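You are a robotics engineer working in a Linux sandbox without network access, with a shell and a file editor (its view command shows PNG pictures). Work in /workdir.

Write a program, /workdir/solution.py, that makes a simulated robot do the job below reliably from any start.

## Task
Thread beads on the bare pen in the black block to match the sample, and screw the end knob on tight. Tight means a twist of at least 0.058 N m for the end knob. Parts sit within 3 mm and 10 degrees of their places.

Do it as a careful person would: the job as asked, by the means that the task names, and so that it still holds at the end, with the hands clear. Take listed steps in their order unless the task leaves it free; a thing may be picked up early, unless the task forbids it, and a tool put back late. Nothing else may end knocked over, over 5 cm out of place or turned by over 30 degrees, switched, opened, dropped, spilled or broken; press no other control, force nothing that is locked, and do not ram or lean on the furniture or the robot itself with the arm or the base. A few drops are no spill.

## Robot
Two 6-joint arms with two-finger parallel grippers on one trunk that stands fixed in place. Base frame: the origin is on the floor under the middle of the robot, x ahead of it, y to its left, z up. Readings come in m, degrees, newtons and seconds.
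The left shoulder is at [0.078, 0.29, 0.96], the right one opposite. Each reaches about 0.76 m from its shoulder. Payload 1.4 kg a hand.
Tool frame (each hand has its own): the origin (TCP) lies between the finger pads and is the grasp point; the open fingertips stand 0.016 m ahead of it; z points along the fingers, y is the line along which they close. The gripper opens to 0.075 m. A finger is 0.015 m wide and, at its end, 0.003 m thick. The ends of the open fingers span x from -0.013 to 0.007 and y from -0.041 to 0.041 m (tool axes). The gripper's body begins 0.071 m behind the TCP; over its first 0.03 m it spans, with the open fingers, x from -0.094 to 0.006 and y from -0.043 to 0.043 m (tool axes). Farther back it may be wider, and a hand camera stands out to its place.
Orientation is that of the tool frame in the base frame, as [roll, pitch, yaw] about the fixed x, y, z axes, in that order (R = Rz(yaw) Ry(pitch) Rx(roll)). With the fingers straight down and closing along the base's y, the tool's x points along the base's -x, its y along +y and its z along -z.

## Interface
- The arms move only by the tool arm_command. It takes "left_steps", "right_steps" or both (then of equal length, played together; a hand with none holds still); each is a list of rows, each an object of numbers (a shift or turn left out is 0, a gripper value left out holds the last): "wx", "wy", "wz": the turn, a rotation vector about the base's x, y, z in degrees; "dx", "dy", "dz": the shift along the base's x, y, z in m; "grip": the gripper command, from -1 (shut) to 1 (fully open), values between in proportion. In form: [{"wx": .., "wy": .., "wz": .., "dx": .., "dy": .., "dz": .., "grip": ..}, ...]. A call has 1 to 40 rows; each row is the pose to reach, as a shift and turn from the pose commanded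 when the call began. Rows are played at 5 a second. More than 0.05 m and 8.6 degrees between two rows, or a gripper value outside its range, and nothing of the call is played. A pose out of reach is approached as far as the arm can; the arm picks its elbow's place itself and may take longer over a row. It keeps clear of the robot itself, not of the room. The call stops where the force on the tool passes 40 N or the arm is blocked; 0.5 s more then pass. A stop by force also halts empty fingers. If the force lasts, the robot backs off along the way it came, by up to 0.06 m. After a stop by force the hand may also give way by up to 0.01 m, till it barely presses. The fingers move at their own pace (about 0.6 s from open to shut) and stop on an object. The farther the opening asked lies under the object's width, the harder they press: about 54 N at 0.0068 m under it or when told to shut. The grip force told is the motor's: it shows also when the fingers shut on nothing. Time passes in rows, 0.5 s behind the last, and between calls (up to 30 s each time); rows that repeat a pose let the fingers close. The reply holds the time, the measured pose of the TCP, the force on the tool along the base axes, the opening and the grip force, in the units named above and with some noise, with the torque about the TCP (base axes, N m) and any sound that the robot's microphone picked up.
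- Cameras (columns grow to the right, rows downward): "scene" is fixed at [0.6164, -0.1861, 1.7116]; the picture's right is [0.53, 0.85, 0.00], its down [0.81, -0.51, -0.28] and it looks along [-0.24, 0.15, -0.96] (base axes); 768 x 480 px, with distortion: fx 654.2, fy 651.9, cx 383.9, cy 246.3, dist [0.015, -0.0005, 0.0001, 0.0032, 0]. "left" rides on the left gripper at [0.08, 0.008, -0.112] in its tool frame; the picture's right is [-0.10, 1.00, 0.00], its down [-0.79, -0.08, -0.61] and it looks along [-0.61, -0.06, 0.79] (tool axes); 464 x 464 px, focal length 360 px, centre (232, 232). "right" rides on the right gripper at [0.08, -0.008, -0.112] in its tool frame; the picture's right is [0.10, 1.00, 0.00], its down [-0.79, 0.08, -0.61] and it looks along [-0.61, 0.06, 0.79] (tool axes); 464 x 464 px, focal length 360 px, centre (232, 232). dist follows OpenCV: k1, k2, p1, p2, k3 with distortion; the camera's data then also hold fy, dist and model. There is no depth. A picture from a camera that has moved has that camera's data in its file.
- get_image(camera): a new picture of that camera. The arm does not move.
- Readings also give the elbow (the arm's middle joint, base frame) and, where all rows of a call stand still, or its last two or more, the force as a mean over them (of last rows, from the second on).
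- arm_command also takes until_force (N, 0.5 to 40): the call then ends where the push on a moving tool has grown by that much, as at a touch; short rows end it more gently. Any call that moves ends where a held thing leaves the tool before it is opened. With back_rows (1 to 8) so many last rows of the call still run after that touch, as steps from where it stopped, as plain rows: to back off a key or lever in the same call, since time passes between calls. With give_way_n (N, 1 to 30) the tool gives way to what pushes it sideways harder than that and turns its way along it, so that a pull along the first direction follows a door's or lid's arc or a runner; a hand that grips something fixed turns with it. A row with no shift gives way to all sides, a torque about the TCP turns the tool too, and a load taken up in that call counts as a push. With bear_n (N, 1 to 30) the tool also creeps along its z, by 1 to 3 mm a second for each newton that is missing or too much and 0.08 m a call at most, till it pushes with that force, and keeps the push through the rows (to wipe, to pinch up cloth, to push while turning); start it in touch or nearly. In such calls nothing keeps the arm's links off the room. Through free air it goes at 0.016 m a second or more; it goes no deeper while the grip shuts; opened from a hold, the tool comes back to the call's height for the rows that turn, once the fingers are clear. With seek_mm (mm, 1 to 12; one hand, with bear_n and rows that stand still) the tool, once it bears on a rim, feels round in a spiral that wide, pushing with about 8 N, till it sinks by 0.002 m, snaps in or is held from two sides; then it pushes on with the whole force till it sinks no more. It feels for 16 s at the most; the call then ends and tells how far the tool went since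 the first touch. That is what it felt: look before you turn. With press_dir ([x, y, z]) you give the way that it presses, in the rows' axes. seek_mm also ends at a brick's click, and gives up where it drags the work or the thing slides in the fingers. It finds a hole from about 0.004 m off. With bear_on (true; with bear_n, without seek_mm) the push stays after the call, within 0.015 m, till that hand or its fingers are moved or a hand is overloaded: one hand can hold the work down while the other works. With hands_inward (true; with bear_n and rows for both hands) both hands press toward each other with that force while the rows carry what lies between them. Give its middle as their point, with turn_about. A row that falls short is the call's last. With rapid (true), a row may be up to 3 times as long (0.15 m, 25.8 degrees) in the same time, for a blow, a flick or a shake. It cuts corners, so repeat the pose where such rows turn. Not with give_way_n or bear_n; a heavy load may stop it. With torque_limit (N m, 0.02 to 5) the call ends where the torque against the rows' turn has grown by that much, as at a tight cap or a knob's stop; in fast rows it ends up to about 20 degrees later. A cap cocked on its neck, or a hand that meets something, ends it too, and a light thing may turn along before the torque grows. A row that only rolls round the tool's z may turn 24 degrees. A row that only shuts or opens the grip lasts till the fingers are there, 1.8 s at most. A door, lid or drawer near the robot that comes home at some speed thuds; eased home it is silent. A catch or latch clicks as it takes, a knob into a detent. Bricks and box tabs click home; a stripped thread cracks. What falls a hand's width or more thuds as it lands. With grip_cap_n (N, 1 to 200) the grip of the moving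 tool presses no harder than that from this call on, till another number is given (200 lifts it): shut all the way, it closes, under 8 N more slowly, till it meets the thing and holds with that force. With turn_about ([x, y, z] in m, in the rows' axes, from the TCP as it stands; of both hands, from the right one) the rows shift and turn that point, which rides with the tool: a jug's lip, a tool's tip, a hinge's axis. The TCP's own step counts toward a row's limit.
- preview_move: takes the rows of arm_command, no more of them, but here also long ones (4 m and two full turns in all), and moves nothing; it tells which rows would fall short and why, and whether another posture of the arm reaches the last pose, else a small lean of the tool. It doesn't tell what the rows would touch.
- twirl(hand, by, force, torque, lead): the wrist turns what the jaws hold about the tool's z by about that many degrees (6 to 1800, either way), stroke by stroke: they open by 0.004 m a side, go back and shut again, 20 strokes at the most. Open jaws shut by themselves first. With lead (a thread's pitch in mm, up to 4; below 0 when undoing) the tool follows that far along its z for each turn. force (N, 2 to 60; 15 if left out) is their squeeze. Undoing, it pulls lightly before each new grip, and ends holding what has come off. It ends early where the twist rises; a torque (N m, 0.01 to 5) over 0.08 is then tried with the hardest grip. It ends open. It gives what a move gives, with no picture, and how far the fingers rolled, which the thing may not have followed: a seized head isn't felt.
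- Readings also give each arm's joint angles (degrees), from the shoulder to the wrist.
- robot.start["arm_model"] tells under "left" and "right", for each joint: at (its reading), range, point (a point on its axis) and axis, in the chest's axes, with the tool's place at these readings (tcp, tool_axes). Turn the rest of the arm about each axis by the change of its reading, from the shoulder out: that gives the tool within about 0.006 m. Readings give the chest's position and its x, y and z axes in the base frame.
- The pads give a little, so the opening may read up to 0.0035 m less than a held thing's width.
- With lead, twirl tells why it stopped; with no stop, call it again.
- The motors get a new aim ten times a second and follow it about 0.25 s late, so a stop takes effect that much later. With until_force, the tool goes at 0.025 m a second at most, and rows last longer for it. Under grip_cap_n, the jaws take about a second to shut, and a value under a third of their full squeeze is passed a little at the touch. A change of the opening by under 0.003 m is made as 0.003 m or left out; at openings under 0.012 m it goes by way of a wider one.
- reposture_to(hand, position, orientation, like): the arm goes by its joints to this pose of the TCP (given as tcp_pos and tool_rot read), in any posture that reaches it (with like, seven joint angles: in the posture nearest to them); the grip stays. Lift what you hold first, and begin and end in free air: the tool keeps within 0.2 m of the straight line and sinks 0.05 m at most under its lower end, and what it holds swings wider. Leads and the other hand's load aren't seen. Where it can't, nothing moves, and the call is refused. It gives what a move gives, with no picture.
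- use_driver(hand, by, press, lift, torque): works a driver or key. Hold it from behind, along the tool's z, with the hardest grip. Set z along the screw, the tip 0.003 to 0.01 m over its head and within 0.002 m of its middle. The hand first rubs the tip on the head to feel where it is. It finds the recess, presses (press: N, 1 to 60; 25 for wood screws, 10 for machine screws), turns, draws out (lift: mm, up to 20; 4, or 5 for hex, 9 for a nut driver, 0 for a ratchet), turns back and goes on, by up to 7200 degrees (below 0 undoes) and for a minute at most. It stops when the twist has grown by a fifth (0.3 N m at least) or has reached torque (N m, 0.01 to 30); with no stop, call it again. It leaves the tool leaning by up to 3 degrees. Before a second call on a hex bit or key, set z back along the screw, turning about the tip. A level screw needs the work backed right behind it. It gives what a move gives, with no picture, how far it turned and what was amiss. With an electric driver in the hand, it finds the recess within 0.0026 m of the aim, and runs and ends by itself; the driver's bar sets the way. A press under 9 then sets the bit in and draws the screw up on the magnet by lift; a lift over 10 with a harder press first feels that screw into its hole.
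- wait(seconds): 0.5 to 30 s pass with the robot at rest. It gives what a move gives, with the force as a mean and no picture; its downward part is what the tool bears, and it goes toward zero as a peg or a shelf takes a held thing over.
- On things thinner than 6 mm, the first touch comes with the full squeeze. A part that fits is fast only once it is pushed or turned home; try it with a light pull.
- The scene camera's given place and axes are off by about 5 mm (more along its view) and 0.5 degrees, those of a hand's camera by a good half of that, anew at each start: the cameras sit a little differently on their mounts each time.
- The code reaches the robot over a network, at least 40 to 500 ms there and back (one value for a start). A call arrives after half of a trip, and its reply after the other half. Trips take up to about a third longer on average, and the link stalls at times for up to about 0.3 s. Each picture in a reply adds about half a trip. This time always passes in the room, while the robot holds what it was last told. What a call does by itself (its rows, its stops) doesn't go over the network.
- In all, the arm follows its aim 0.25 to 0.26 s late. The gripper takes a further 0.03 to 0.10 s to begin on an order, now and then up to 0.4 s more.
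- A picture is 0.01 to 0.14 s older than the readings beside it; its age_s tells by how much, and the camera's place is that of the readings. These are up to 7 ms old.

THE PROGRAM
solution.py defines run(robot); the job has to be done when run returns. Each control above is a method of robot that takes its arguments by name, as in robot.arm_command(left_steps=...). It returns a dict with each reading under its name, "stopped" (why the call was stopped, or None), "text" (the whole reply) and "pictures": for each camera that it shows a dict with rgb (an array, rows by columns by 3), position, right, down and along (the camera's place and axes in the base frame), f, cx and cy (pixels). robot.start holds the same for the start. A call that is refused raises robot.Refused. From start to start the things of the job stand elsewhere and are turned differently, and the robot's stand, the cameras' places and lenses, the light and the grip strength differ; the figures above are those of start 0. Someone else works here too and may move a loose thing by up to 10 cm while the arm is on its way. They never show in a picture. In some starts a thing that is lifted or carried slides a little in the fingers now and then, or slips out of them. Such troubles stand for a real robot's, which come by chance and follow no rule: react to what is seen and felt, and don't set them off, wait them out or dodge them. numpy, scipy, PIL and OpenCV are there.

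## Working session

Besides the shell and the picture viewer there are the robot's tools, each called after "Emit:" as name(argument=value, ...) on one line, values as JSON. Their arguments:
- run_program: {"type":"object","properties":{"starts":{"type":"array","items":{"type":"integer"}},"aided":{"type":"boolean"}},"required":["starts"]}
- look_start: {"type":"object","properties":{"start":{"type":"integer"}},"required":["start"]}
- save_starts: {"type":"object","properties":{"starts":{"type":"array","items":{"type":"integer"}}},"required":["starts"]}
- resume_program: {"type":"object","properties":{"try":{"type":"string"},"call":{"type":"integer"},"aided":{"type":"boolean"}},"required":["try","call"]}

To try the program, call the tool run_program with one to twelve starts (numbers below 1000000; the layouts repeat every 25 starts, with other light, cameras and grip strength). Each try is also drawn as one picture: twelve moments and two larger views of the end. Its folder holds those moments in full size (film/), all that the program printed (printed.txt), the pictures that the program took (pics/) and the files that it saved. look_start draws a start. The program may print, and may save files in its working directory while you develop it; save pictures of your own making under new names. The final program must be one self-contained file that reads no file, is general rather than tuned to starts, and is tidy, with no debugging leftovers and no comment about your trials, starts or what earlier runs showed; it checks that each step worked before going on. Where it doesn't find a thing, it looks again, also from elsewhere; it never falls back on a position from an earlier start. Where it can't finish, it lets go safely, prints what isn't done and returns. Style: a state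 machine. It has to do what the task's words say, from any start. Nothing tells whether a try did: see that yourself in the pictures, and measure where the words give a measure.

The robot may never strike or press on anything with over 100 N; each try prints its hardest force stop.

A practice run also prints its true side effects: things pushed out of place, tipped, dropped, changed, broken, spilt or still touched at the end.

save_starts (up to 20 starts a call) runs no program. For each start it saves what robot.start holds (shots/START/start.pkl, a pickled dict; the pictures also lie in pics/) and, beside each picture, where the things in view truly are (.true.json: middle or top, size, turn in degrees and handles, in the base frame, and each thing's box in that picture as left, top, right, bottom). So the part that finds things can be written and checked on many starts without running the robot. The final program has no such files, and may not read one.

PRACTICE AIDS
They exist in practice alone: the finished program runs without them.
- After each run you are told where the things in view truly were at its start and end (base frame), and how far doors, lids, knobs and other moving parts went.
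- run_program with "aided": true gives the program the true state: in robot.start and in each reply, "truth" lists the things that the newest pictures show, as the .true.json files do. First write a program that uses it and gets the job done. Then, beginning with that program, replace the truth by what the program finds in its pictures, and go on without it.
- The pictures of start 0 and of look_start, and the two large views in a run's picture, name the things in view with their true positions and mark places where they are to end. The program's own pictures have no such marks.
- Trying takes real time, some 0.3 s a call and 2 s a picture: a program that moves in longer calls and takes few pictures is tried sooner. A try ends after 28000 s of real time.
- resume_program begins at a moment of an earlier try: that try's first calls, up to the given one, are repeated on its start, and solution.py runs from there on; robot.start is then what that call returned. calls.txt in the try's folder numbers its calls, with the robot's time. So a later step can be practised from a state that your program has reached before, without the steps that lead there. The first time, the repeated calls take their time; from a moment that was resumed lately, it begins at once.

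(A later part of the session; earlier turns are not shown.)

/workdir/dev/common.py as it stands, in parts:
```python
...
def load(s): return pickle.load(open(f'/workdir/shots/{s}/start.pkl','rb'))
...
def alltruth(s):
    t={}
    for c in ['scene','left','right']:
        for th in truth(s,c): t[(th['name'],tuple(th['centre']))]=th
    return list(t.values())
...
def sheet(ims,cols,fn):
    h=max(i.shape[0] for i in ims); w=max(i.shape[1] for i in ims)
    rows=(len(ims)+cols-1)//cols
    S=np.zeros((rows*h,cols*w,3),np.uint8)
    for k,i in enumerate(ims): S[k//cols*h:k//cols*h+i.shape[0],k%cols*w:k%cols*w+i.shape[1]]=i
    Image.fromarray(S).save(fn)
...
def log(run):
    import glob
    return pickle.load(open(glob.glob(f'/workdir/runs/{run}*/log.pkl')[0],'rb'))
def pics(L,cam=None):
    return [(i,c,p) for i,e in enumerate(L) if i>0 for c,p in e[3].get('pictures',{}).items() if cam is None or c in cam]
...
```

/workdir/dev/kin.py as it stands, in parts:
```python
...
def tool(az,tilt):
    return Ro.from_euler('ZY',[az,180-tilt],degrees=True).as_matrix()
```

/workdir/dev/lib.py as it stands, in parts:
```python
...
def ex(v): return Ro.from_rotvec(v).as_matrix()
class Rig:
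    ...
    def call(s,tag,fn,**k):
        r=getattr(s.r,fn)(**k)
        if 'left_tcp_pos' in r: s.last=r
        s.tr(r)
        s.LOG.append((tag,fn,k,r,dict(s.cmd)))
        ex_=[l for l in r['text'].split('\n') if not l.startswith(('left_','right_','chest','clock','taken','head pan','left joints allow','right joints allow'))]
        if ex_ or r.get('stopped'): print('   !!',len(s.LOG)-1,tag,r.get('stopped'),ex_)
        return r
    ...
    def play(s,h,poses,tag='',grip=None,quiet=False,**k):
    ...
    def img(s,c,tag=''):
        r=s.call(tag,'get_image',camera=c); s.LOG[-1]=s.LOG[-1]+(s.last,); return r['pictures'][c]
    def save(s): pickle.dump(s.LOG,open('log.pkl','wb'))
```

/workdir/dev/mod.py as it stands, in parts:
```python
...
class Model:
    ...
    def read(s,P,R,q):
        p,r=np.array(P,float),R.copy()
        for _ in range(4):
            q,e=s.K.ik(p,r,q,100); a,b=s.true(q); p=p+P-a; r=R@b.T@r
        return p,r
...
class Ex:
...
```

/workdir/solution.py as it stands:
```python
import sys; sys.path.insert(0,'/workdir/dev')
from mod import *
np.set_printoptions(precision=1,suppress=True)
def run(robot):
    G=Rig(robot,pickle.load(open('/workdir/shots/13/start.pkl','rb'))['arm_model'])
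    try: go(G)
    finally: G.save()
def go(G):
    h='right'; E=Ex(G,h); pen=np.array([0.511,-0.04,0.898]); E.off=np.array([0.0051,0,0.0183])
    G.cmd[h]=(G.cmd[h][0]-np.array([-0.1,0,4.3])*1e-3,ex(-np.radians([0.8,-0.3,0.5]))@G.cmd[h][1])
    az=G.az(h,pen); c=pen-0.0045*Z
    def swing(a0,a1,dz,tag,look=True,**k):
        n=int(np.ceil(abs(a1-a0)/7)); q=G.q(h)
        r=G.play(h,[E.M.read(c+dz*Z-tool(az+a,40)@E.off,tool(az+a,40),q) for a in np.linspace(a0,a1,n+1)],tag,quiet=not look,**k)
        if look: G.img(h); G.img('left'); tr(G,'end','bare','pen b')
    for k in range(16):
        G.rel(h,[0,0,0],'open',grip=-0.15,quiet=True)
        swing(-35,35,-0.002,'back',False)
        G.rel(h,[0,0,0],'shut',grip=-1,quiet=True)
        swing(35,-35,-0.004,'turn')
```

```bash
cd /workdir; cat runs/014_start13/printed.txt | cut -c1-220
```

```text
  4 turn     r t=147.7 p=[506.8 -45.6 905.2] e=[-0.6 -0.3  4.3] er=[ 0.9 -0.4  0.6] F=[-6.6, -5.7, 0.1] T=[0.06, 0.06, 0.11] w=0.0126 g=54.8
       [('end kn', [0.511, -0.04, 0.9], 36.0, 0), ('bare p', [0.511, -0.04, 0.822], -94.0, 0), ('pen bl', [0.511, -0.04, 0.764], -90.0, 0)]
 10 turn     r t=156.9 p=[506.9 -45.7 905.7] e=[-0.5 -0.4  4.8] er=[ 0.9 -0.2  0.5] F=[-7.1, -6.9, 0.7] T=[0.08, 0.0, 0.13] w=0.0125 g=54.1
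       [('end kn', [0.51, -0.041, 0.9], -31.0, 1), ('bare p', [0.511, -0.04, 0.822], -93.0, 1), ('pen bl', [0.511, -0.04, 0.764], -90.0, 0)]
 16 turn     r t=166.7 p=[506.9 -45.7 905.9] e=[-0.5 -0.4  5. ] er=[ 1.1 -0.3  0.6] F=[-3.9, -2.7, -0.9] T=[0.08, 0.05, 0.07] w=0.0126 g=55.1
       [('end kn', [0.51, -0.04, 0.9], -97.0, 1), ('bare p', [0.511, -0.04, 0.822], -93.0, 1), ('pen bl', [0.511, -0.04, 0.764], -90.0, 0)]
 22 turn     r t=175.9 p=[507.2 -45.4 906.1] e=[-0.2 -0.1  5.2] er=[ 1.1 -0.4  0.5] F=[0.2, 0.3, 0.0] T=[0.02, 0.03, 0.09] w=0.0125 g=54.7
       [('end kn', [0.51, -0.04, 0.9], -163.0, 1), ('bare p', [0.511, -0.04, 0.822], -93.0, 1), ('pen bl', [0.511, -0.04, 0.764], -90.0, 0)]
 28 turn     r t=185.5 p=[507.4 -45.6 905.6] e=[-0.  -0.3  4.7] er=[ 1.  -0.3  0.2] F=[-7.7, -6.6, -0.4] T=[0.08, 0.03, 0.12] w=0.0126 g=55.4
       [('end kn', [0.511, -0.04, 0.9], 129.0, 0), ('bare p', [0.511, -0.04, 0.822], -94.0, 0), ('pen bl', [0.511, -0.04, 0.764], -90.0, 0)]
 34 turn     r t=194.8 p=[507.3 -44.9 905.6] e=[-0.1  0.4  4.7] er=[ 0.9 -0.4  0.4] F=[-5.9, -4.4, 0.8] T=[0.12, 0.01, 0.1] w=0.0125 g=55.1
       [('end kn', [0.51, -0.04, 0.9], 63.0, 1), ('bare p', [0.511, -0.04, 0.822], -93.0, 0), ('pen bl', [0.511, -0.04, 0.764], -90.0, 0)]
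 40 turn     r t=204.1 p=[507.4 -45.2 906.7] e=[-0.   0.1  5.8] er=[ 0.6 -0.4  0.5] F=[0.7, -0.1, 0.5] T=[0.08, 0.04, 0.14] w=0.0126 g=55.1
       [('end kn', [0.51, -0.04, 0.9], -5.0, 0), ('bare p', [0.511, -0.04, 0.822], -94.0, 0), ('pen bl', [0.511, -0.04, 0.764], -90.0, 0)]
 46 turn     r t=213.6 p=[507.  -44.6 905.1] e=[-0.4  0.7  4.2] er=[ 1.1 -0.3  0.7] F=[-6.2, -4.8, 0.1] T=[0.12, 0.01, 0.09] w=0.0125 g=55.0
       [('end kn', [0.51, -0.039, 0.9], -71.0, 1), ('bare p', [0.511, -0.04, 0.822], -94.0, 0), ('pen bl', [0.511, -0.04, 0.764], -90.0, 0)]
 52 turn     r t=223.0 p=[507.2 -44.4 905.1] e=[-0.2  0.9  4.2] er=[ 1.  -0.   0.6] F=[-6.5, -4.3, -0.3] T=[0.1, 0.02, 0.08] w=0.0126 g=55.3
       [('end kn', [0.511, -0.039, 0.9], -137.0, 0), ('bare p', [0.511, -0.04, 0.822], -94.0, 0), ('pen bl', [0.511, -0.04, 0.764], -90.0, 0)]
 58 turn     r t=232.4 p=[507.3 -45.  905.2] e=[-0.1  0.3  4.3] er=[ 0.9 -0.2  0.5] F=[-7.1, -5.9, 0.0] T=[0.1, -0.07, 0.06] w=0.0125 g=55.2
       [('end kn', [0.511, -0.039, 0.9], 158.0, 0), ('bare p', [0.511, -0.04, 0.822], -94.0, 0), ('pen bl', [0.511, -0.04, 0.764], -90.0, 0)]
 64 turn     r t=241.9 p=[507.7 -44.9 905.4] e=[0.3 0.4 4.5] er=[ 0.7 -0.2  0.3] F=[-7.5, -6.1, 0.4] T=[0.07, 0.02, 0.11] w=0.0126 g=55.5
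       [('end kn', [0.511, -0.04, 0.9], 92.0, 0), ('bare p', [0.511, -0.04, 0.822], -94.0, 0), ('pen bl', [0.511, -0.04, 0.764], -90.0, 0)]
 70 turn     r t=251.2 p=[507.7 -45.  905.6] e=[0.3 0.3 4.7] er=[ 0.9 -0.2  0.6] F=[-7.3, -5.5, -0.3] T=[0.11, -0.02, 0.12] w=0.0126 g=55.1
       [('end kn', [0.512, -0.04, 0.899], 26.0, 0), ('bare p', [0.512, -0.04, 0.822], -94.0, 0), ('pen bl', [0.511, -0.04, 0.764], -90.0, 0)]
 76 turn     r t=260.5 p=[507.5 -45.3 905.4] e=[0.1 0.  4.5] er=[ 0.9 -0.3  0.4] F=[-8.0, -6.6, 0.4] T=[0.03, -0.05, 0.13] w=0.0126 g=54.2
       [('end kn', [0.511, -0.04, 0.899], -39.0, 0), ('bare p', [0.511, -0.04, 0.822], -94.0, 0), ('pen bl', [0.511, -0.04, 0.764], -90.0, 0)]
 82 turn     r t=270.1 p=[508.  -45.3 906. ] e=[0.6 0.  5.1] er=[ 0.8 -0.3  0.3] F=[-7.4, -6.2, -0.3] T=[0.06, -0.03, 0.11] w=0.0126 g=54.8
       [('end kn', [0.512, -0.041, 0.899], -105.0, 0), ('bare p', [0.511, -0.04, 0.822], -94.0, 0), ('pen bl', [0.511, -0.04, 0.764], -90.0, 0)]
 88 turn     r t=279.6 p=[507.8 -44.9 905.8] e=[0.4 0.4 4.9] er=[ 0.8 -0.3  0.6] F=[-5.1, -4.5, -0.3] T=[0.11, -0.05, 0.07] w=0.0126 g=55.2
       [('end kn', [0.511, -0.04, 0.899], -170.0, 0), ('bare p', [0.511, -0.04, 0.822], -94.0, 0), ('pen bl', [0.511, -0.04, 0.764], -90.0, 0)]
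 94 turn     r t=288.9 p=[507.4 -45.1 904. ] e=[-0.   0.2  3.1] er=[ 0.9 -0.1  0.5] F=[-5.4, -4.8, 0.5] T=[0.1, 0.04, 0.13] w=0.0126 g=54.4
       [('end kn', [0.511, -0.04, 0.899], 124.0, 0), ('bare p', [0.511, -0.04, 0.822], -94.0, 0), ('pen bl', [0.511, -0.04, 0.764], -90.0, 0)]
```

```bash
cd /workdir; tail -3 runs/014_start13/calls.txt; sed -i 's/range(16)/range(8)/' solution.py
```

```text
184 288.9 s arm_command
185 289.2 s get_image
186 289.6 s get_image
```

Emit:
resume_program(try="014_start13", call=184, aided=true)

```text
start 13: the program ran to its end; ended at 364 s after 48 calls; force stops 0; side effects: bp knob is still touched; picture: runs/015_start13/film.png
truly, at the start (base frame, m): gold spacer bead middle [0.578, -0.008, 0.744], turned -93.0 degrees; purple round bead middle [0.381, -0.073, 0.747], turned 55.0 degrees; white faceted bead middle [0.43, -0.034, 0.745], turned 94.0 degrees; pink melon bead middle [0.623, -0.112, 0.748], turned 12.0 degrees; teal round bead middle [0.389, 0.025, 0.747], turned 72.0 degrees; gold spacer bead middle [0.461, 0.037, 0.744], turned 102.0 degrees; end knob middle [0.326, -0.06, 0.748], turned -46.0 degrees; pin board middle [0.479, -0.17, 0.747], turned -90.0 degrees; bare pen middle [0.511, -0.04, 0.822], turned -90.0 degrees; blue faceted bead middle [0.505, -0.17, 0.755], turned -90.0 degrees; pin board middle [0.479, 0.09, 0.747], turned -90.0 degrees; pen block middle [0.511, -0.04, 0.764], turned -90.0 degrees; yellow round bead middle [0.557, 0.09, 0.757], turned -90.0 degrees; sliding lid middle [0.466, 0.362, 0.749], turned 0.0 degrees; sample stand middle [0.64, 0.119, 0.823], turned -73.0 degrees
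truly, at the end (base frame, m): gold spacer bead middle [0.578, -0.008, 0.744], turned -93.0 degrees; purple round bead middle [0.381, -0.073, 0.747], turned 55.0 degrees; white faceted bead middle [0.43, -0.034, 0.745], turned 94.0 degrees; pink melon bead middle [0.623, -0.112, 0.748], turned 12.0 degrees; teal round bead middle [0.389, 0.025, 0.747], turned 72.0 degrees; gold spacer bead middle [0.461, 0.037, 0.744], turned 102.0 degrees; end knob middle [0.512, -0.04, 0.898], turned -41.0 degrees; bare pen middle [0.511, -0.04, 0.822], turned -95.0 degrees; pen block middle [0.511, -0.04, 0.764], turned -90.0 degrees; blue faceted bead middle [0.505, -0.17, 0.755], turned -90.0 degrees; yellow round bead middle [0.557, 0.09, 0.757], turned -90.0 degrees; pin board middle [0.479, 0.09, 0.747], turned -90.0 degrees; pin board middle [0.479, -0.17, 0.747], turned -90.0 degrees; sample stand middle [0.64, 0.119, 0.823], turned -73.0 degrees; sliding lid middle [0.466, 0.362, 0.749], turned 0.0 degrees
  4 turn     r t=297.5 p=[506.7 -45.1 906.7] e=[-0.7  0.2  5.8] er=[ 1.  -0.4  0.4] F=[-7.9, -5.3, 0.2] T=[0.09, -0.01, 0.08] w=0.0124 g=55.0
       [('end kn', [0.512, -0.04, 0.899], 59.0, 0), ('bare p', [0.511, -0.04, 0.822], -94.0, 0), ('pen bl', [0.511, -0.04, 0.764], -90.0, 0)]
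 10 turn     r t=307.0 p=[508.6 -45.8 907.6] e=[ 1.2 -0.5  6.7] er=[ 0.7 -0.5  0.5] F=[-7.8, -7.0, -0.5] T=[0.05, -0.04, 0.07] w=0.0122 g=54.8
       [('end kn', [0.512, -0.04, 0.899], -8.0, 0), ('bare p', [0.512, -0.04, 0.822], -94.0, 0), ('pen bl', [0.511, -0.04, 0.764], -90.0, 0)]
 16 turn     r t=316.2 p=[506.8 -44.8 906.9] e=[-0.6  0.5  6. ] er=[ 0.8 -0.6  0.4] F=[-7.4, -5.5, -0.9] T=[0.12, 0.04, 0.09] w=0.0124 g=55.1
       [('end kn', [0.511, -0.04, 0.899], -73.0, 0), ('bare p', [0.511, -0.04, 0.822], -94.0, 0), ('pen bl', [0.511, -0.04, 0.764], -90.0, 0)]
 22 turn     r t=325.6 p=[506.5 -44.7 905.8] e=[-0.9  0.6  4.9] er=[ 0.9 -0.2  0.6] F=[-8.0, -6.7, -0.2] T=[0.1, -0.01, 0.1] w=0.0126 g=54.7
       [('end kn', [0.511, -0.04, 0.899], -139.0, 0), ('bare p', [0.511, -0.04, 0.822], -94.0, 0), ('pen bl', [0.511, -0.04, 0.764], -90.0, 0)]
 28 turn     r t=334.8 p=[506.8 -45.6 906.6] e=[-0.6 -0.3  5.7] er=[ 0.8 -0.5  0.6] F=[-4.8, -5.1, -1.2] T=[0.08, 0.01, 0.11] w=0.0124 g=55.2
       [('end kn', [0.511, -0.04, 0.899], 156.0, 0), ('bare p', [0.511, -0.04, 0.822], -94.0, 0), ('pen bl', [0.511, -0.04, 0.764], -90.0, 0)]
 34 turn     r t=344.1 p=[506.9 -44.9 906. ] e=[-0.5  0.4  5.1] er=[ 0.9 -0.1  0.7] F=[-5.6, -4.9, 0.4] T=[0.11, 0.04, 0.08] w=0.0126 g=55.1
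       [('end kn', [0.511, -0.04, 0.899], 91.0, 0), ('bare p', [0.511, -0.04, 0.822], -94.0, 0), ('pen bl', [0.511, -0.04, 0.764], -90.0, 0)]
 40 turn     r t=353.4 p=[507.6 -45.4 907.1] e=[ 0.2 -0.1  6.2] er=[ 0.8 -0.7  0.4] F=[-5.1, -4.2, -0.1] T=[0.06, -0.03, 0.08] w=0.0124 g=55.4
       [('end kn', [0.512, -0.041, 0.898], 25.0, 1), ('bare p', [0.512, -0.04, 0.822], -93.0, 1), ('pen bl', [0.511, -0.04, 0.764], -90.0, 0)]
 46 turn     r t=362.6 p=[506.9 -45.  906.9] e=[-0.5  0.3  6. ] er=[ 0.7 -0.6  0.8] F=[-5.2, -5.7, -0.9] T=[0.11, -0.03, 0.1] w=0.0125 g=55.0
       [('end kn', [0.512, -0.04, 0.898], -41.0, 0), ('bare p', [0.511, -0.04, 0.822], -95.0, 0), ('pen bl', [0.511, -0.04, 0.764], -90.0, 0)]
```

Emit:
resume_program(try="015_start13", call=230, aided=true)

```text
start 13: the program crashed; ended at 382 s after 14 calls; force stops 0; side effects: bp block was pushed out of place; picture: runs/016_start13/film.png
truly, at the start (base frame, m): gold spacer bead middle [0.578, -0.008, 0.744], turned -93.0 degrees; purple round bead middle [0.381, -0.073, 0.747], turned 55.0 degrees; white faceted bead middle [0.43, -0.034, 0.745], turned 94.0 degrees; pink melon bead middle [0.623, -0.112, 0.748], turned 12.0 degrees; teal round bead middle [0.389, 0.025, 0.747], turned 72.0 degrees; gold spacer bead middle [0.461, 0.037, 0.744], turned 102.0 degrees; end knob middle [0.326, -0.06, 0.748], turned -46.0 degrees; pin board middle [0.479, -0.17, 0.747], turned -90.0 degrees; bare pen middle [0.511, -0.04, 0.822], turned -90.0 degrees; blue faceted bead middle [0.505, -0.17, 0.755], turned -90.0 degrees; pin board middle [0.479, 0.09, 0.747], turned -90.0 degrees; pen block middle [0.511, -0.04, 0.764], turned -90.0 degrees; yellow round bead middle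 [0.557, 0.09, 0.757], turned -90.0 degrees; sliding lid middle [0.466, 0.362, 0.749], turned 0.0 degrees; sample stand middle [0.64, 0.119, 0.823], turned -73.0 degrees
truly, at the end (base frame, m): gold spacer bead middle [0.578, -0.008, 0.744], turned -93.0 degrees; purple round bead middle [0.381, -0.073, 0.747], turned 55.0 degrees; white faceted bead middle [0.43, -0.034, 0.745], turned 94.0 degrees; pink melon bead middle [0.623, -0.112, 0.748], turned 12.0 degrees; teal round bead middle [0.389, 0.025, 0.747], turned 72.0 degrees; gold spacer bead middle [0.461, 0.037, 0.744], turned 102.0 degrees; end knob middle [0.517, -0.037, 0.898], turned -90.0 degrees; bare pen middle [0.515, -0.037, 0.822], turned -123.0 degrees; pen block middle [0.514, -0.038, 0.764], turned -123.0 degrees; blue faceted bead middle [0.505, -0.17, 0.755], turned -90.0 degrees; yellow round bead middle [0.557, 0.09, 0.757], turned -90.0 degrees; pin board middle [0.479, -0.17, 0.747], turned -90.0 degrees; pin board middle [0.479, 0.09, 0.747], turned -90.0 degrees; sample stand middle [0.64, 0.119, 0.823], turned -73.0 degrees; sliding lid middle [0.466, 0.362, 0.749], turned 0.0 degrees
  4 turn     r t=371.1 p=[508.1 -44.8 904.6] e=[0.7 0.5 3.7] er=[ 0.8 -0.3  1.3] F=[-5.4, -5.1, 0.1] T=[0.01, 0.01, 0.32] w=0.0125 g=54.8
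       [('end kn', [0.514, -0.039, 0.898], -99.0, 0), ('bare p', [0.514, -0.039, 0.822], -132.0, 0), ('pen bl', [0.514, -0.039, 0.764], -122.0, 0)]
   !! 10 turn stopped in row 10 (right hand): the held thing left the tool; the commanded pose is now the measured one ['stopped in row 10 (right hand): the held thing left the tool; the commanded pose is now the measured one']
 10 turn     r t=380.1 p=[509.6 -46.5 910.3] e=[0. 0. 0.] er=[0. 0. 0.] F=[-0.6, -0.3, 0.9] T=[0.05, 0.02, 0.08] w=0.0000 g=42.6
       [('end kn', [0.519, -0.037, 0.898], -90.0, 2), ('bare p', [0.516, -0.037, 0.822], -123.0, 2), ('pen bl', [0.514, -0.038, 0.764], -123.0, 0)]
Traceback (most recent call last):
  File "solution.py", line 6, in run
    try: go(G)
         ~~^^^
  File "solution.py", line 18, in go
    swing(-35,35,-0.002,'back',False)
    ~~~~~^^^^^^^^^^^^^^^^^^^^^^^^^^^^
  File "solution.py", line 14, in swing
    r=G.play(h,[E.M.read(c+dz*Z-tool(az+a,40)@E.off,tool(az+a,40),q) for a in np.linspace(a0,a1,n+1)],tag,quiet=not look,**k)
  File "/workdir/dev/lib.py", line 40, in play
    r=s.call(tag,'arm_command',**{h+'_steps':rows},**k)
  File "/workdir/dev/lib.py", line 21, in call
    r=getattr(s.r,fn)(**k)
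Refused: row 1 steps farther than a row can; nothing moved
```

```bash
cd /workdir; cat > dev/lay.py <<'E'
import sys; sys.path.insert(0,'dev')
from common import *
import os
for s in list(range(25))+[25,26,27,28,33,35,36,37,42,45,48,62,67,70,1012,1017,1020]:
    T=alltruth(s); N={}
    for t in T: N.setdefault(t['name'].split()[0]+('b' if t['name'].startswith('pen') else ''),[]).append(t)
    pen=(N.get('bare') or N.get('penb') or [None])[0]
    if pen is None: print(s,'no pen'); continue
    c=np.array(pen['centre'][:2]); yaw=(N.get('pin') or [pen])[0]['yaw']+90
    a=np.radians(yaw); R=np.array([[np.cos(a),-np.sin(a)],[np.sin(a),np.cos(a)]])
    d=lambda p:'%2.0f/%2.0f'%(100*np.hypot(p[0]-.06,p[1]-.3),100*np.hypot(p[0]-.06,p[1]+.3))
    rel=lambda p:'(%3.0f,%3.0f)'%tuple(100*R.T@(np.array(p[:2])-c))
    out='%4d y%3.0f pen%s %s'%(s,yaw,np.round(c,2),d(c))
    out+=' S'+(rel(N['sample'][0]['centre']) if 'sample' in N else '?')
    for k in('gold','purple','white','pink','teal','end'):
        for t in N.get(k,[]): out+=' '+k[:2]+rel(t['centre'])+('*' if t['foot_top_z'][0]>0.745 else '')
    far=max([min(np.hypot(t['centre'][0]-.06,t['centre'][1]-.3),np.hypot(t['centre'][0]-.06,t['centre'][1]+.3)) for k in('gold','purple','white','pink','teal','end') for t in N.get(k,[])])
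    print(out.replace(' ,',',').replace('( ','(').replace('( ','(').replace(', ',',').replace(', ',','),'far %.2f'%far)
E
python dev/lay.py
```

```text
   0 y  0 pen[0.51 0.01] 54/55 S(-2,22) go(-10,-1) go(15,10) pu(-16,9) wh(-12,22) pi(-18,-21) te(-12,4) en(-16,-9) far 0.63
   1 y  0 pen[ 0.51 -0.04] 56/52 S(12,22) go(-16,7) go(-10,-19) pu(-17,-9) wh(-13,-2) pi(9,1) te(-6,6) en(17,0) far 0.67
   2 y  0 pen[ 0.46 -0.04] 53/48 S(10,23) go(-19,4) go(14,-6) pu(-18,10) wh(-12,-8) pi(-17,-18) te(-9,-3) en(-3,8) far 0.58
   3 y 45 pen[0.53 0.12] 50/63 S(12,20) go(-14,-22) go(-14,-8) pu(6,5) wh(-18,-5) pi(-10,3) te(-15,2) en(-7,-6) far 0.55
   4 y  0 pen[0.46 0.06] 47/54 S(15,17) go(-10,-26) go(-6,8) pu(-17,5) wh(-18,-2) pi(-8,1) te(-4,24) en(10,-10) far 0.56
   5 y  0 pen[0.46 0.06] 47/54 S(-5,26) go(-15,20) go(-8,-4) pu(-12,0) wh(10,-8) pi(-22,-10) te(6,-6) en(2,-20) far 0.57
   6 y  0 pen[0.51 0.06] 51/58 S(1,22) go(-8,5) go(3,-8) pu(-17,7) wh(-15,1) pi(-10,-20) te(-20,-17) en(-16,-7) far 0.56
   7 y  0 pen[ 0.51 -0.04] 56/52 S(8,24) go(14,1) go(-11,8) pu(-7,-2) wh(-14,21) pi(3,-22) te(-16,-1) en(-19,-8) far 0.65
   8 y-45 pen[ 0.44 -0.28] 70/38 S? go(-9,-6) go(-20,16) pu(-4,-7) wh(-15,-10) pi(-17,2) te(-7,-27) en(-18,-3) far 0.44
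   9 y  0 pen[0.56 0.06] 56/62 S(-4,26) go(-1,-24) go(-6,-0) pu(-11,7) wh(-17,-20) pi(10,-2) te(-19,8) en(-10,2) far 0.66
  10 y  0 pen[0.56 0.01] 58/59 S(4,24) go(17,-5) go(10,-1) pu(-18,6) wh(-8,3) pi(-9,-3) te(-19,-9) en(-15,-7) far 0.72
  11 y  0 pen[0.56 0.01] 58/59 S? go(12,-7) go(-9,-7) pu(-20,-15) wh(-17,-8) pi(12,5) en(-12,4) far 0.67
  12 y-45 pen[ 0.44 -0.28] 70/38 S? go(-9,-22) go(-9,23) pu(-12,-7) wh(3,-15)* pi(9,-0) te(-6,-7) en(-13,1) far 0.53
  13 y  0 pen[ 0.51 -0.04] 56/52 S(13,16) go(7,3) go(-5,8) pu(-13,-3) wh(-8,1) pi(11,-7) te(-12,6) en(-18,-2) far 0.59
  14 y  0 pen[0.46 0.01] 49/51 S(14,20) go(-5,7) go(-16,-10) pu(-13,2) wh(15,0) pi(-12,-7) te(-9,5) en(0,-8) far 0.62
  15 y-45 pen[ 0.44 -0.28] 70/38 S? go(-7,-23) go(9,-4) pu(8,7) wh(-15,-4) pi(-8,-2) te(-1,-7) en(-12,22) far 0.52
  16 y-45 pen[ 0.44 -0.28] 70/38 S? go(5,-19) go(-7,24) pu(-18,11) wh(-18,-7) pi(9,4) te(9,-4) en(-12,3) far 0.55
  17 y -3 pen[0.56 0.06] 56/62 S? go(-7,7) go(8,-0) pu(6,8) wh(-11,1) pi(-10,21) te(-3,-16) en(-6,-25) far 0.63
  18 y  0 pen[0.46 0.01] 49/51 S(1,25) go(-21,5) go(-10,-8) pu(-15,26) wh(-14,-3) pi(-8,20) te(-13,1) en(-20,-5) far 0.39
  19 y  0 pen[0.41 0.06] 43/50 S(7,24) go(12,1) go(0,-18) pu(18,5) wh(-10,-6) pi(11,5) te(-2,-7) en(-5,23) far 0.57
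  20 y-17 pen[0.46 0.06] 47/54 S(-10,21) go(1,-14)* go(-7,-3) pu(-17,-6) wh(-3,-9) pi(-14,-15) te(-6,-25) en(6,5) far 0.52
  21 y  0 pen[ 0.41 -0.04] 49/44 S(13,23) go(-12,2) go(-16,-18) pu(-15,-5) wh(9,-2) pi(-8,2) te(-2,-7) en(-12,-1) far 0.50
  22 y  0 pen[0.46 0.01] 49/51 S(7,23) go(-14,-6) go(-14,-1) pu(-13,-22) wh(17,-3) pi(-1,7) te(15,-21) en(-19,-20) far 0.63
  23 y  0 pen[0.56 0.11] 54/65 S? go(-9,5) go(2,-7) pu(-1,10) wh(-13,-20) pi(-13,1) te(-6,24) en(14,-15) far 0.70
  24 y-45 pen[ 0.44 -0.28] 70/38 S? go(-19,8) go(-14,3) pu(-4,-7) wh(10,-14) pi(-20,-10) te(-18,-2) en(-9,3) far 0.38
  25 y  0 pen[0.51 0.01] 54/55 S(-2,22) go(-10,-1) go(15,10) pu(-16,9) wh(-12,22) pi(-18,-21) te(-12,4) en(-16,-9) far 0.63
  26 y  0 pen[ 0.51 -0.04] 56/52 S? go(-16,7) go(-10,-19) pu(-17,-9) wh(-13,-2) pi(9,1) te(-6,6) en(17,0) far 0.67
  27 y  0 pen[ 0.46 -0.04] 53/48 S(10,23) go(-19,4) go(14,-6) pu(-18,10) wh(-12,-8) pi(-17,-18) te(-9,-3) en(-3,8) far 0.58
  28 y 45 pen[0.53 0.12] 50/63 S(12,20) go(-14,-22) go(-14,-8) pu(6,5) wh(-18,-5) pi(-10,3) te(-15,2) en(-7,-6) far 0.55
  33 y-45 pen[ 0.44 -0.28] 70/38 S? go(-9,-6) go(-20,16) pu(-4,-7) wh(-15,-10) pi(-17,2) te(-7,-27) en(-18,-3) far 0.44
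  35 y  0 pen[0.56 0.01] 58/59 S? go(17,-5) go(10,-1) pu(-18,6) wh(-8,3) pi(-9,-3) te(-19,-9) en(-15,-7) far 0.72
  36 y  0 pen[0.56 0.01] 58/59 S? go(12,-7) go(-9,-7) pu(-20,-15) wh(-17,-8) pi(12,5) te(-7,-26) en(-12,4) far 0.67
  37 y-45 pen[ 0.44 -0.28] 70/38 S? go(-9,-22) go(-9,23) pu(-12,-7) wh(3,-15)* pi(9,-0) te(-6,-7) en(-13,1) far 0.53
  42 y  0 pen[0.56 0.06] 56/62 S? go(-7,7) go(8,-1) pu(6,7) wh(-11,2) pi(-9,21) te(-4,-16) en(-7,-25) far 0.63
  45 y-17 pen[0.46 0.06] 47/54 S(-10,21) go(1,-14)* go(-7,-3) pu(-17,-6) wh(-3,-9) pi(-14,-15) te(-6,-25) en(6,5) far 0.52
  48 y  0 pen[0.56 0.11] 54/65 S? go(-9,5) go(2,-7) pu(-1,10) wh(-13,-20) pi(-13,1) te(-6,24) en(14,-15) far 0.70
  62 y-45 pen[ 0.44 -0.28] 70/38 S? go(-9,-22) go(-9,23) pu(-12,-7) wh(3,-15)* pi(9,-0) te(-6,-7) en(-13,1) far 0.53
  67 y -3 pen[0.56 0.06] 56/62 S? go(-7,7) go(8,-0) pu(6,8) wh(-11,1) pi(-10,21) te(-3,-16) en(-6,-25) far 0.63
  70 y  0 pen[0.46 0.06] 47/54 S(-3,23) go(-3,-14)* go(-7,-1) pu(-18,-1) wh(-6,-8) pi(-18,-11) te(-13,-22) en(7,3) far 0.52
1012 y-45 pen[ 0.44 -0.28] 70/38 S? go(-9,-22) go(-9,23) pu(-12,-7) wh(3,-15)* pi(9,-0) te(-6,-7) en(-13,1) far 0.53
1017 y  0 pen[0.56 0.06] 56/62 S? go(-7,7) go(8,-1) pu(6,7) wh(-11,2) pi(-9,21) te(-4,-16) en(-7,-25) far 0.63
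1020 y-17 pen[0.46 0.06] 47/54 S(-10,21) go(1,-14)* go(-7,-3) pu(-17,-6) wh(-3,-9) pi(-14,-15) te(-6,-25) en(6,5) far 0.52
```

```bash
cd /workdir; cat > dev/an10.py <<'E'
import sys; sys.path.insert(0,'dev')
from common import *; from lib import *
np.set_printoptions(precision=3,suppress=True,linewidth=200)
K=Kin(load(13)['arm_model']['right'])
print(np.degrees(K.q0)); print(K.p,K.a,K.tcp)
q=np.radians([0,0,90,90,90,0]); print(K.fk(q))
# points in zero pose
R=np.eye(3);t=np.zeros(3)
for i in range(6):
    print(i,R@K.p[i]+t,R@K.a[i]); Ri=ex(K.a[i]*(q[i]-K.q0[i])); t=R@(K.p[i]-Ri@K.p[i])+t; R=R@Ri
def maxr(R,z=0.744):
    lo,hi=0.45,0.85; q=np.radians([0,60,60,10,90,0])
    for _ in range(8):
        m=(lo+hi)/2; qq,e=K.ik(np.array([0.06+m,-0.3,z])-R@[0.002,0,0.014],R,q,80)
        if e<3e-4 and qq[2]>np.radians(18): lo=m; q=qq
        else: hi=m
    return lo
for tilt in(30,40,45,50,55,60,70,80):
    o=[]
    for roll in(0,15,25,40,60):
        R=tool(0,tilt)@ex([0,0,np.radians(roll)]); cam=R@(np.array([0.08,0,-0.112])-[0.002,0,0.014])
        o.append('r%.3f b%2.0f c%3.0f'%(maxr(R),np.degrees(np.arcsin(abs(R[2,1]))),cam[2]*1e3+4))
    print(tilt,' | '.join(o))
E
python dev/an10.py
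python -c "
import sys; sys.path.insert(0,'dev')
from common import *
L=log('013'); Q=pics(L,['left'])
sheet([cv2.resize(Q[i][2]['rgb'][::-1,::-1],None,fx=2,fy=2,interpolation=cv2.INTER_CUBIC) for i in (0,1)],2,'dev/b.png')
"
```

```text
[28.12 10.75 87.91 82.31 89.64 27.8 ]
[[ 0.06  -0.3    0.919]
 [ 0.078 -0.291  0.96 ]
 [ 0.121 -0.267  1.219]
 [ 0.343 -0.149  1.242]
 [ 0.376 -0.131  1.167]
 [ 0.341 -0.15   1.132]] [[ 0.     0.     1.   ]
 [-0.471  0.882  0.   ]
 [-0.471  0.882  0.   ]
 [-0.471  0.882  0.   ]
 [-0.882 -0.471  0.017]
 [-0.018 -0.002 -1.   ]] [ 0.295 -0.15   1.002]
(array([ 0.281, -0.3  ,  1.044]), array([[-1.,  0.,  0.],
       [ 0.,  1., -0.],
       [-0., -0., -1.]]))
0 [ 0.06  -0.3    0.919] [0. 0. 1.]
1 [ 0.08 -0.3   0.96] [0. 1. 0.]
2 [ 0.08  -0.3    1.224] [0. 1. 0.]
3 [ 0.325 -0.3    1.284] [ 0.  1. -0.]
4 [ 0.365 -0.3    1.21 ] [-1.  0. -0.]
5 [ 0.325 -0.3    1.175] [ 0. -0. -1.]
30 r0.622 b 0 c 74 | r0.623 b 7 c 75 | r0.625 b12 c 78 | r0.631 b19 c 83 | r0.641 b26 c 94
40 r0.664 b 0 c 50 | r0.664 b10 c 52 | r0.666 b16 c 55 | r0.670 b24 c 62 | r0.680 b34 c 75
45 r0.683 b 0 c 38 | r0.683 b11 c 40 | r0.684 b17 c 43 | r0.689 b27 c 51 | r0.697 b38 c 66
50 r0.700 b 0 c 25 | r0.702 b11 c 27 | r0.703 b19 c 31 | r0.706 b29 c 39 | r0.712 b42 c 55
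55 r0.716 b 0 c 12 | r0.717 b12 c 15 | r0.717 b20 c 18 | r0.720 b32 c 27 | r0.727 b45 c 44
60 r0.730 b 0 c -1 | r0.731 b13 c  2 | r0.731 b21 c  6 | r0.734 b34 c 15 | r0.738 b49 c 33
70 r0.752 b 0 c-26 | r0.752 b14 c-24 | r0.752 b23 c-19 | r0.752 b37 c -9 | r0.753 b54 c 10
80 r0.762 b 0 c-51 | r0.761 b15 c-48 | r0.761 b25 c-44 | r0.759 b39 c-33 | r0.758 b59 c-13
```

View /workdir/dev/b.png

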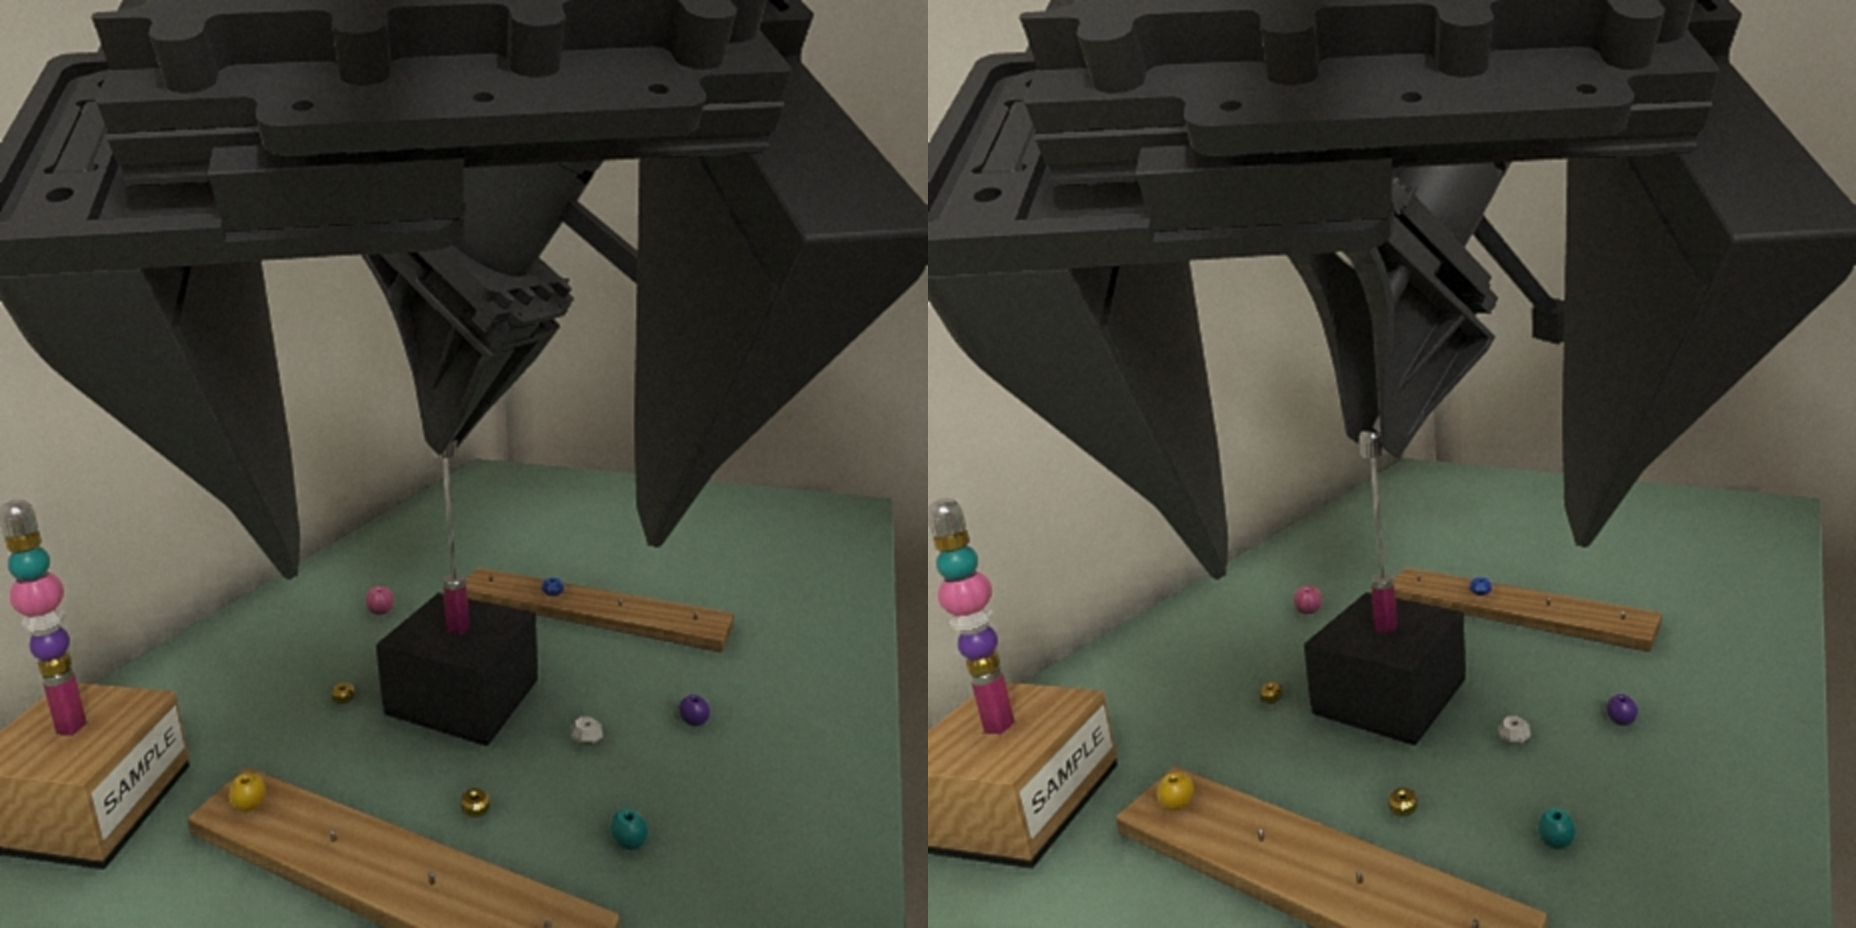

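```bash
cd /workdir; cat > solution.py <<'E'
import sys; sys.path.insert(0,'/workdir/dev')
from mod import *
np.set_printoptions(precision=1,suppress=True)
def run(robot):
    G=Rig(robot,pickle.load(open('/workdir/shots/13/start.pkl','rb'))['arm_model'])
    try: go(G)
    finally: G.save()
def go(G):
    h='right'; E=Ex(G,h); pen=np.array([0.511,-0.04,0.898]); E.off=np.array([0.0051,0,0.0183])
    G.cmd[h]=(G.cmd[h][0]-np.array([-0.5,0.3,6])*1e-3,ex(-np.radians([0.7,-0.6,0.8]))@G.cmd[h][1])
    az=G.az(h,pen); c=pen-0.0045*Z
    def swing(a0,a1,dz,tag,look=True,**k):
        n=int(np.ceil(abs(a1-a0)/5)); q=G.q(h)
        r=G.play(h,[E.M.read(c+dz*Z-tool(az+a,40)@E.off,tool(az+a,40),q) for a in np.linspace(a0,a1,n+1)],tag,quiet=True,**k)
        if look:
            G.img('left'); t={x['name'][:5]:x for x in G.truth}
            print(a1,r[h+'_ft_torque'],r[h+'_contact_force'],r[h+'_grasp_force'],r[h+'_gripper_width'],'knob',t['end k']['yaw'],'pen',t['bare ']['yaw'],'block',t['pen b']['yaw'],t['pen b']['centre'])
    for cap in (4,7,11,16):
        print('cap',cap)
        G.rel(h,[0,0,0],'open',grip=-0.15,quiet=True)
        swing(-35,35,-0.004,'back',False)
        G.rel(h,[0,0,0],'shut',grip=-1,quiet=True,grip_cap_n=cap,hold=6)
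        for a in range(35,-35,-10): swing(a,a-10,-0.006,'turn')
E
```

```text
(no output)
```

Emit:
resume_program(try="015_start13", call=230, aided=true)

```text
start 13: the program ran to its end; ended at 448 s after 68 calls; force stops 0; side effects: bp knob is still touched; picture: runs/017_start13/film.png
truly, at the start (base frame, m): gold spacer bead middle [0.578, -0.008, 0.744], turned -93.0 degrees; purple round bead middle [0.381, -0.073, 0.747], turned 55.0 degrees; white faceted bead middle [0.43, -0.034, 0.745], turned 94.0 degrees; pink melon bead middle [0.623, -0.112, 0.748], turned 12.0 degrees; teal round bead middle [0.389, 0.025, 0.747], turned 72.0 degrees; gold spacer bead middle [0.461, 0.037, 0.744], turned 102.0 degrees; end knob middle [0.326, -0.06, 0.748], turned -46.0 degrees; pin board middle [0.479, -0.17, 0.747], turned -90.0 degrees; bare pen middle [0.511, -0.04, 0.822], turned -90.0 degrees; blue faceted bead middle [0.505, -0.17, 0.755], turned -90.0 degrees; pin board middle [0.479, 0.09, 0.747], turned -90.0 degrees; pen block middle [0.511, -0.04, 0.764], turned -90.0 degrees; yellow round bead middle [0.557, 0.09, 0.757], turned -90.0 degrees; sliding lid middle [0.466, 0.362, 0.749], turned 0.0 degrees; sample stand middle [0.64, 0.119, 0.823], turned -73.0 degrees
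truly, at the end (base frame, m): gold spacer bead middle [0.578, -0.008, 0.744], turned -93.0 degrees; purple round bead middle [0.381, -0.073, 0.747], turned 55.0 degrees; white faceted bead middle [0.43, -0.034, 0.745], turned 94.0 degrees; pink melon bead middle [0.623, -0.112, 0.748], turned 12.0 degrees; teal round bead middle [0.389, 0.025, 0.747], turned 72.0 degrees; gold spacer bead middle [0.461, 0.037, 0.744], turned 102.0 degrees; end knob middle [0.511, -0.04, 0.898], turned -57.0 degrees; bare pen middle [0.511, -0.04, 0.822], turned -96.0 degrees; pen block middle [0.511, -0.04, 0.764], turned -90.0 degrees; blue faceted bead middle [0.505, -0.17, 0.755], turned -90.0 degrees; yellow round bead middle [0.557, 0.09, 0.757], turned -90.0 degrees; pin board middle [0.479, 0.09, 0.747], turned -90.0 degrees; pin board middle [0.479, -0.17, 0.747], turned -90.0 degrees; sample stand middle [0.64, 0.119, 0.823], turned -73.0 degrees; sliding lid middle [0.466, 0.362, 0.749], turned 0.0 degrees
90.0 [0.511, -0.04, 0.764]
-25 [0.06, -0.09, 0.14] [-1.4, -2.3, -0.8] 5.4 0.0136 knob -44.0 pen -95.0 block -90.0 [0.511, -0.04, 0.764]
-35 [0.08, 0.03, 0.06] [-5.5, -3.9, 0.2] 5.8 0.0135 knob -43.0 pen -94.0 block -90.0 [0.511, -0.04, 0.764]
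cap 7
25 [0.01, 0.02, 0.09] [3.2, 0.5, 3.2] 5.7 0.0135 knob -41.0 pen -92.0 block -90.0 [0.511, -0.04, 0.764]
15 [-0.03, 0.09, 0.15] [8.4, 2.7, 3.6] 6.4 0.0136 knob -40.0 pen -91.0 block -90.0 [0.511, -0.04, 0.764]
5 [0.02, 0.04, 0.09] [3.4, 1.0, 1.2] 5.4 0.0135 knob -41.0 pen -92.0 block -90.0 [0.511, -0.04, 0.764]
-5 [0.07, -0.02, 0.13] [6.6, 3.4, 1.3] 4.5 0.0133 knob -42.0 pen -93.0 block -90.0 [0.511, -0.04, 0.764]
-15 [0.08, -0.06, 0.1] [-8.1, -6.3, -0.3] 5.1 0.0135 knob -43.0 pen -93.0 block -90.0 [0.511, -0.04, 0.764]
-25 [0.05, -0.01, 0.11] [-4.3, -3.7, -0.5] 5.5 0.0135 knob -44.0 pen -95.0 block -90.0 [0.511, -0.04, 0.764]
-35 [0.06, 0.02, 0.08] [-6.4, -4.9, 1.0] 5.6 0.0135 knob -44.0 pen -94.0 block -90.0 [0.511, -0.04, 0.764]
cap 11
25 [-0.02, 0.02, 0.11] [7.2, 2.0, 3.0] 12.9 0.0131 knob -48.0 pen -95.0 block -90.0 [0.511, -0.04, 0.764]
15 [-0.04, 0.04, 0.17] [8.0, 4.2, 2.5] 13.4 0.0132 knob -54.0 pen -96.0 block -90.0 [0.511, -0.04, 0.764]
5 [0.03, 0.06, 0.15] [0.3, -0.4, 2.5] 13.1 0.0131 knob -57.0 pen -96.0 block -90.0 [0.511, -0.04, 0.764]
-5 [0.05, -0.08, 0.13] [1.1, -0.6, 0.4] 13.8 0.0132 knob -57.0 pen -95.0 block -90.0 [0.511, -0.04, 0.764]
-15 [0.02, -0.06, 0.17] [1.5, -1.1, 1.0] 12.8 0.013 knob -57.0 pen -96.0 block -90.0 [0.511, -0.04, 0.764]
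-25 [0.07, -0.05, 0.11] [-7.5, -5.8, 1.3] 12.6 0.013 knob -57.0 pen -96.0 block -90.0 [0.511, -0.04, 0.764]
-35 [0.05, -0.04, 0.17] [-5.5, -5.1, 0.3] 13.4 0.0132 knob -57.0 pen -96.0 block -90.0 [0.511, -0.04, 0.764]
cap 16
25 [0.07, 0.03, 0.08] [3.3, 0.1, 1.7] 9.5 0.013 knob -55.0 pen -94.0 block -90.0 [0.511, -0.04, 0.764]
15 [-0.01, 0.04, 0.15] [-0.5, -1.4, 2.1] 11.2 0.0132 knob -55.0 pen -94.0 block -90.0 [0.511, -0.04, 0.764]
5 [0.02, 0.03, 0.14] [3.7, 2.1, 2.2] 11.2 0.0133 knob -56.0 pen -94.0 block -90.0 [0.511, -0.04, 0.764]
-5 [0.06, -0.04, 0.16] [4.9, 1.6, 0.9] 11.2 0.0133 knob -56.0 pen -95.0 block -90.0 [0.511, -0.04, 0.764]
-15 [0.05, -0.08, 0.12] [-2.8, -3.2, 0.5] 10.6 0.0131 knob -57.0 pen -96.0 block -90.0 [0.511, -0.04, 0.764]
-25 [0.04, -0.06, 0.12] [-6.0, -5.1, -0.1] 10.0 0.013 knob -57.0 pen -96.0 block -90.0 [0.511, -0.04, 0.764]
-35 [0.05, -0.01, 0.16] [-0.7, -1.8, 0.7] 11.3 0.0133 knob -57.0 pen -96.0 block -90.0 [0.511, -0.04, 0.764]
```

```bash
cd /workdir; python - <<'E'
s=open('solution.py').read()
i=s.index("    for cap in")
s=s[:i]+'''    for w,dz in ((0.0105,-0.004),(0.0095,-0.004),(0.0085,-0.004),(0.0075,-0.004),(0.0,-0.02)):
        print('w',w)
        G.rel(h,[0,0,0],'open',grip=-0.15,quiet=True)
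        swing(a0,15,-0.004,'back',False)
        G.rel(h,[0,0,0],'shut',grip=w/0.0375-1,quiet=True)
        for a in range(15,-15,-10): swing(a,a-10,dz,'turn')
        a0=-15
        swing(-15,-16,-0.003,'rest',False)
'''
s=s.replace("    def swing","    a0=-35\n    def swing").replace("G.img('left'); t=","G.img('left'); TT=np.mean([G.call('w','wait',seconds=0.5)[h+'_ft_torque'][2] for _ in range(3)]); G.img('left'); t=").replace("print(a1,r[h+'_ft_torque']","print(a1,r[h+'_ft_torque'][2],round(TT,2)")
open('solution.py','w').write(s)
E
```

```text
(no output)
```

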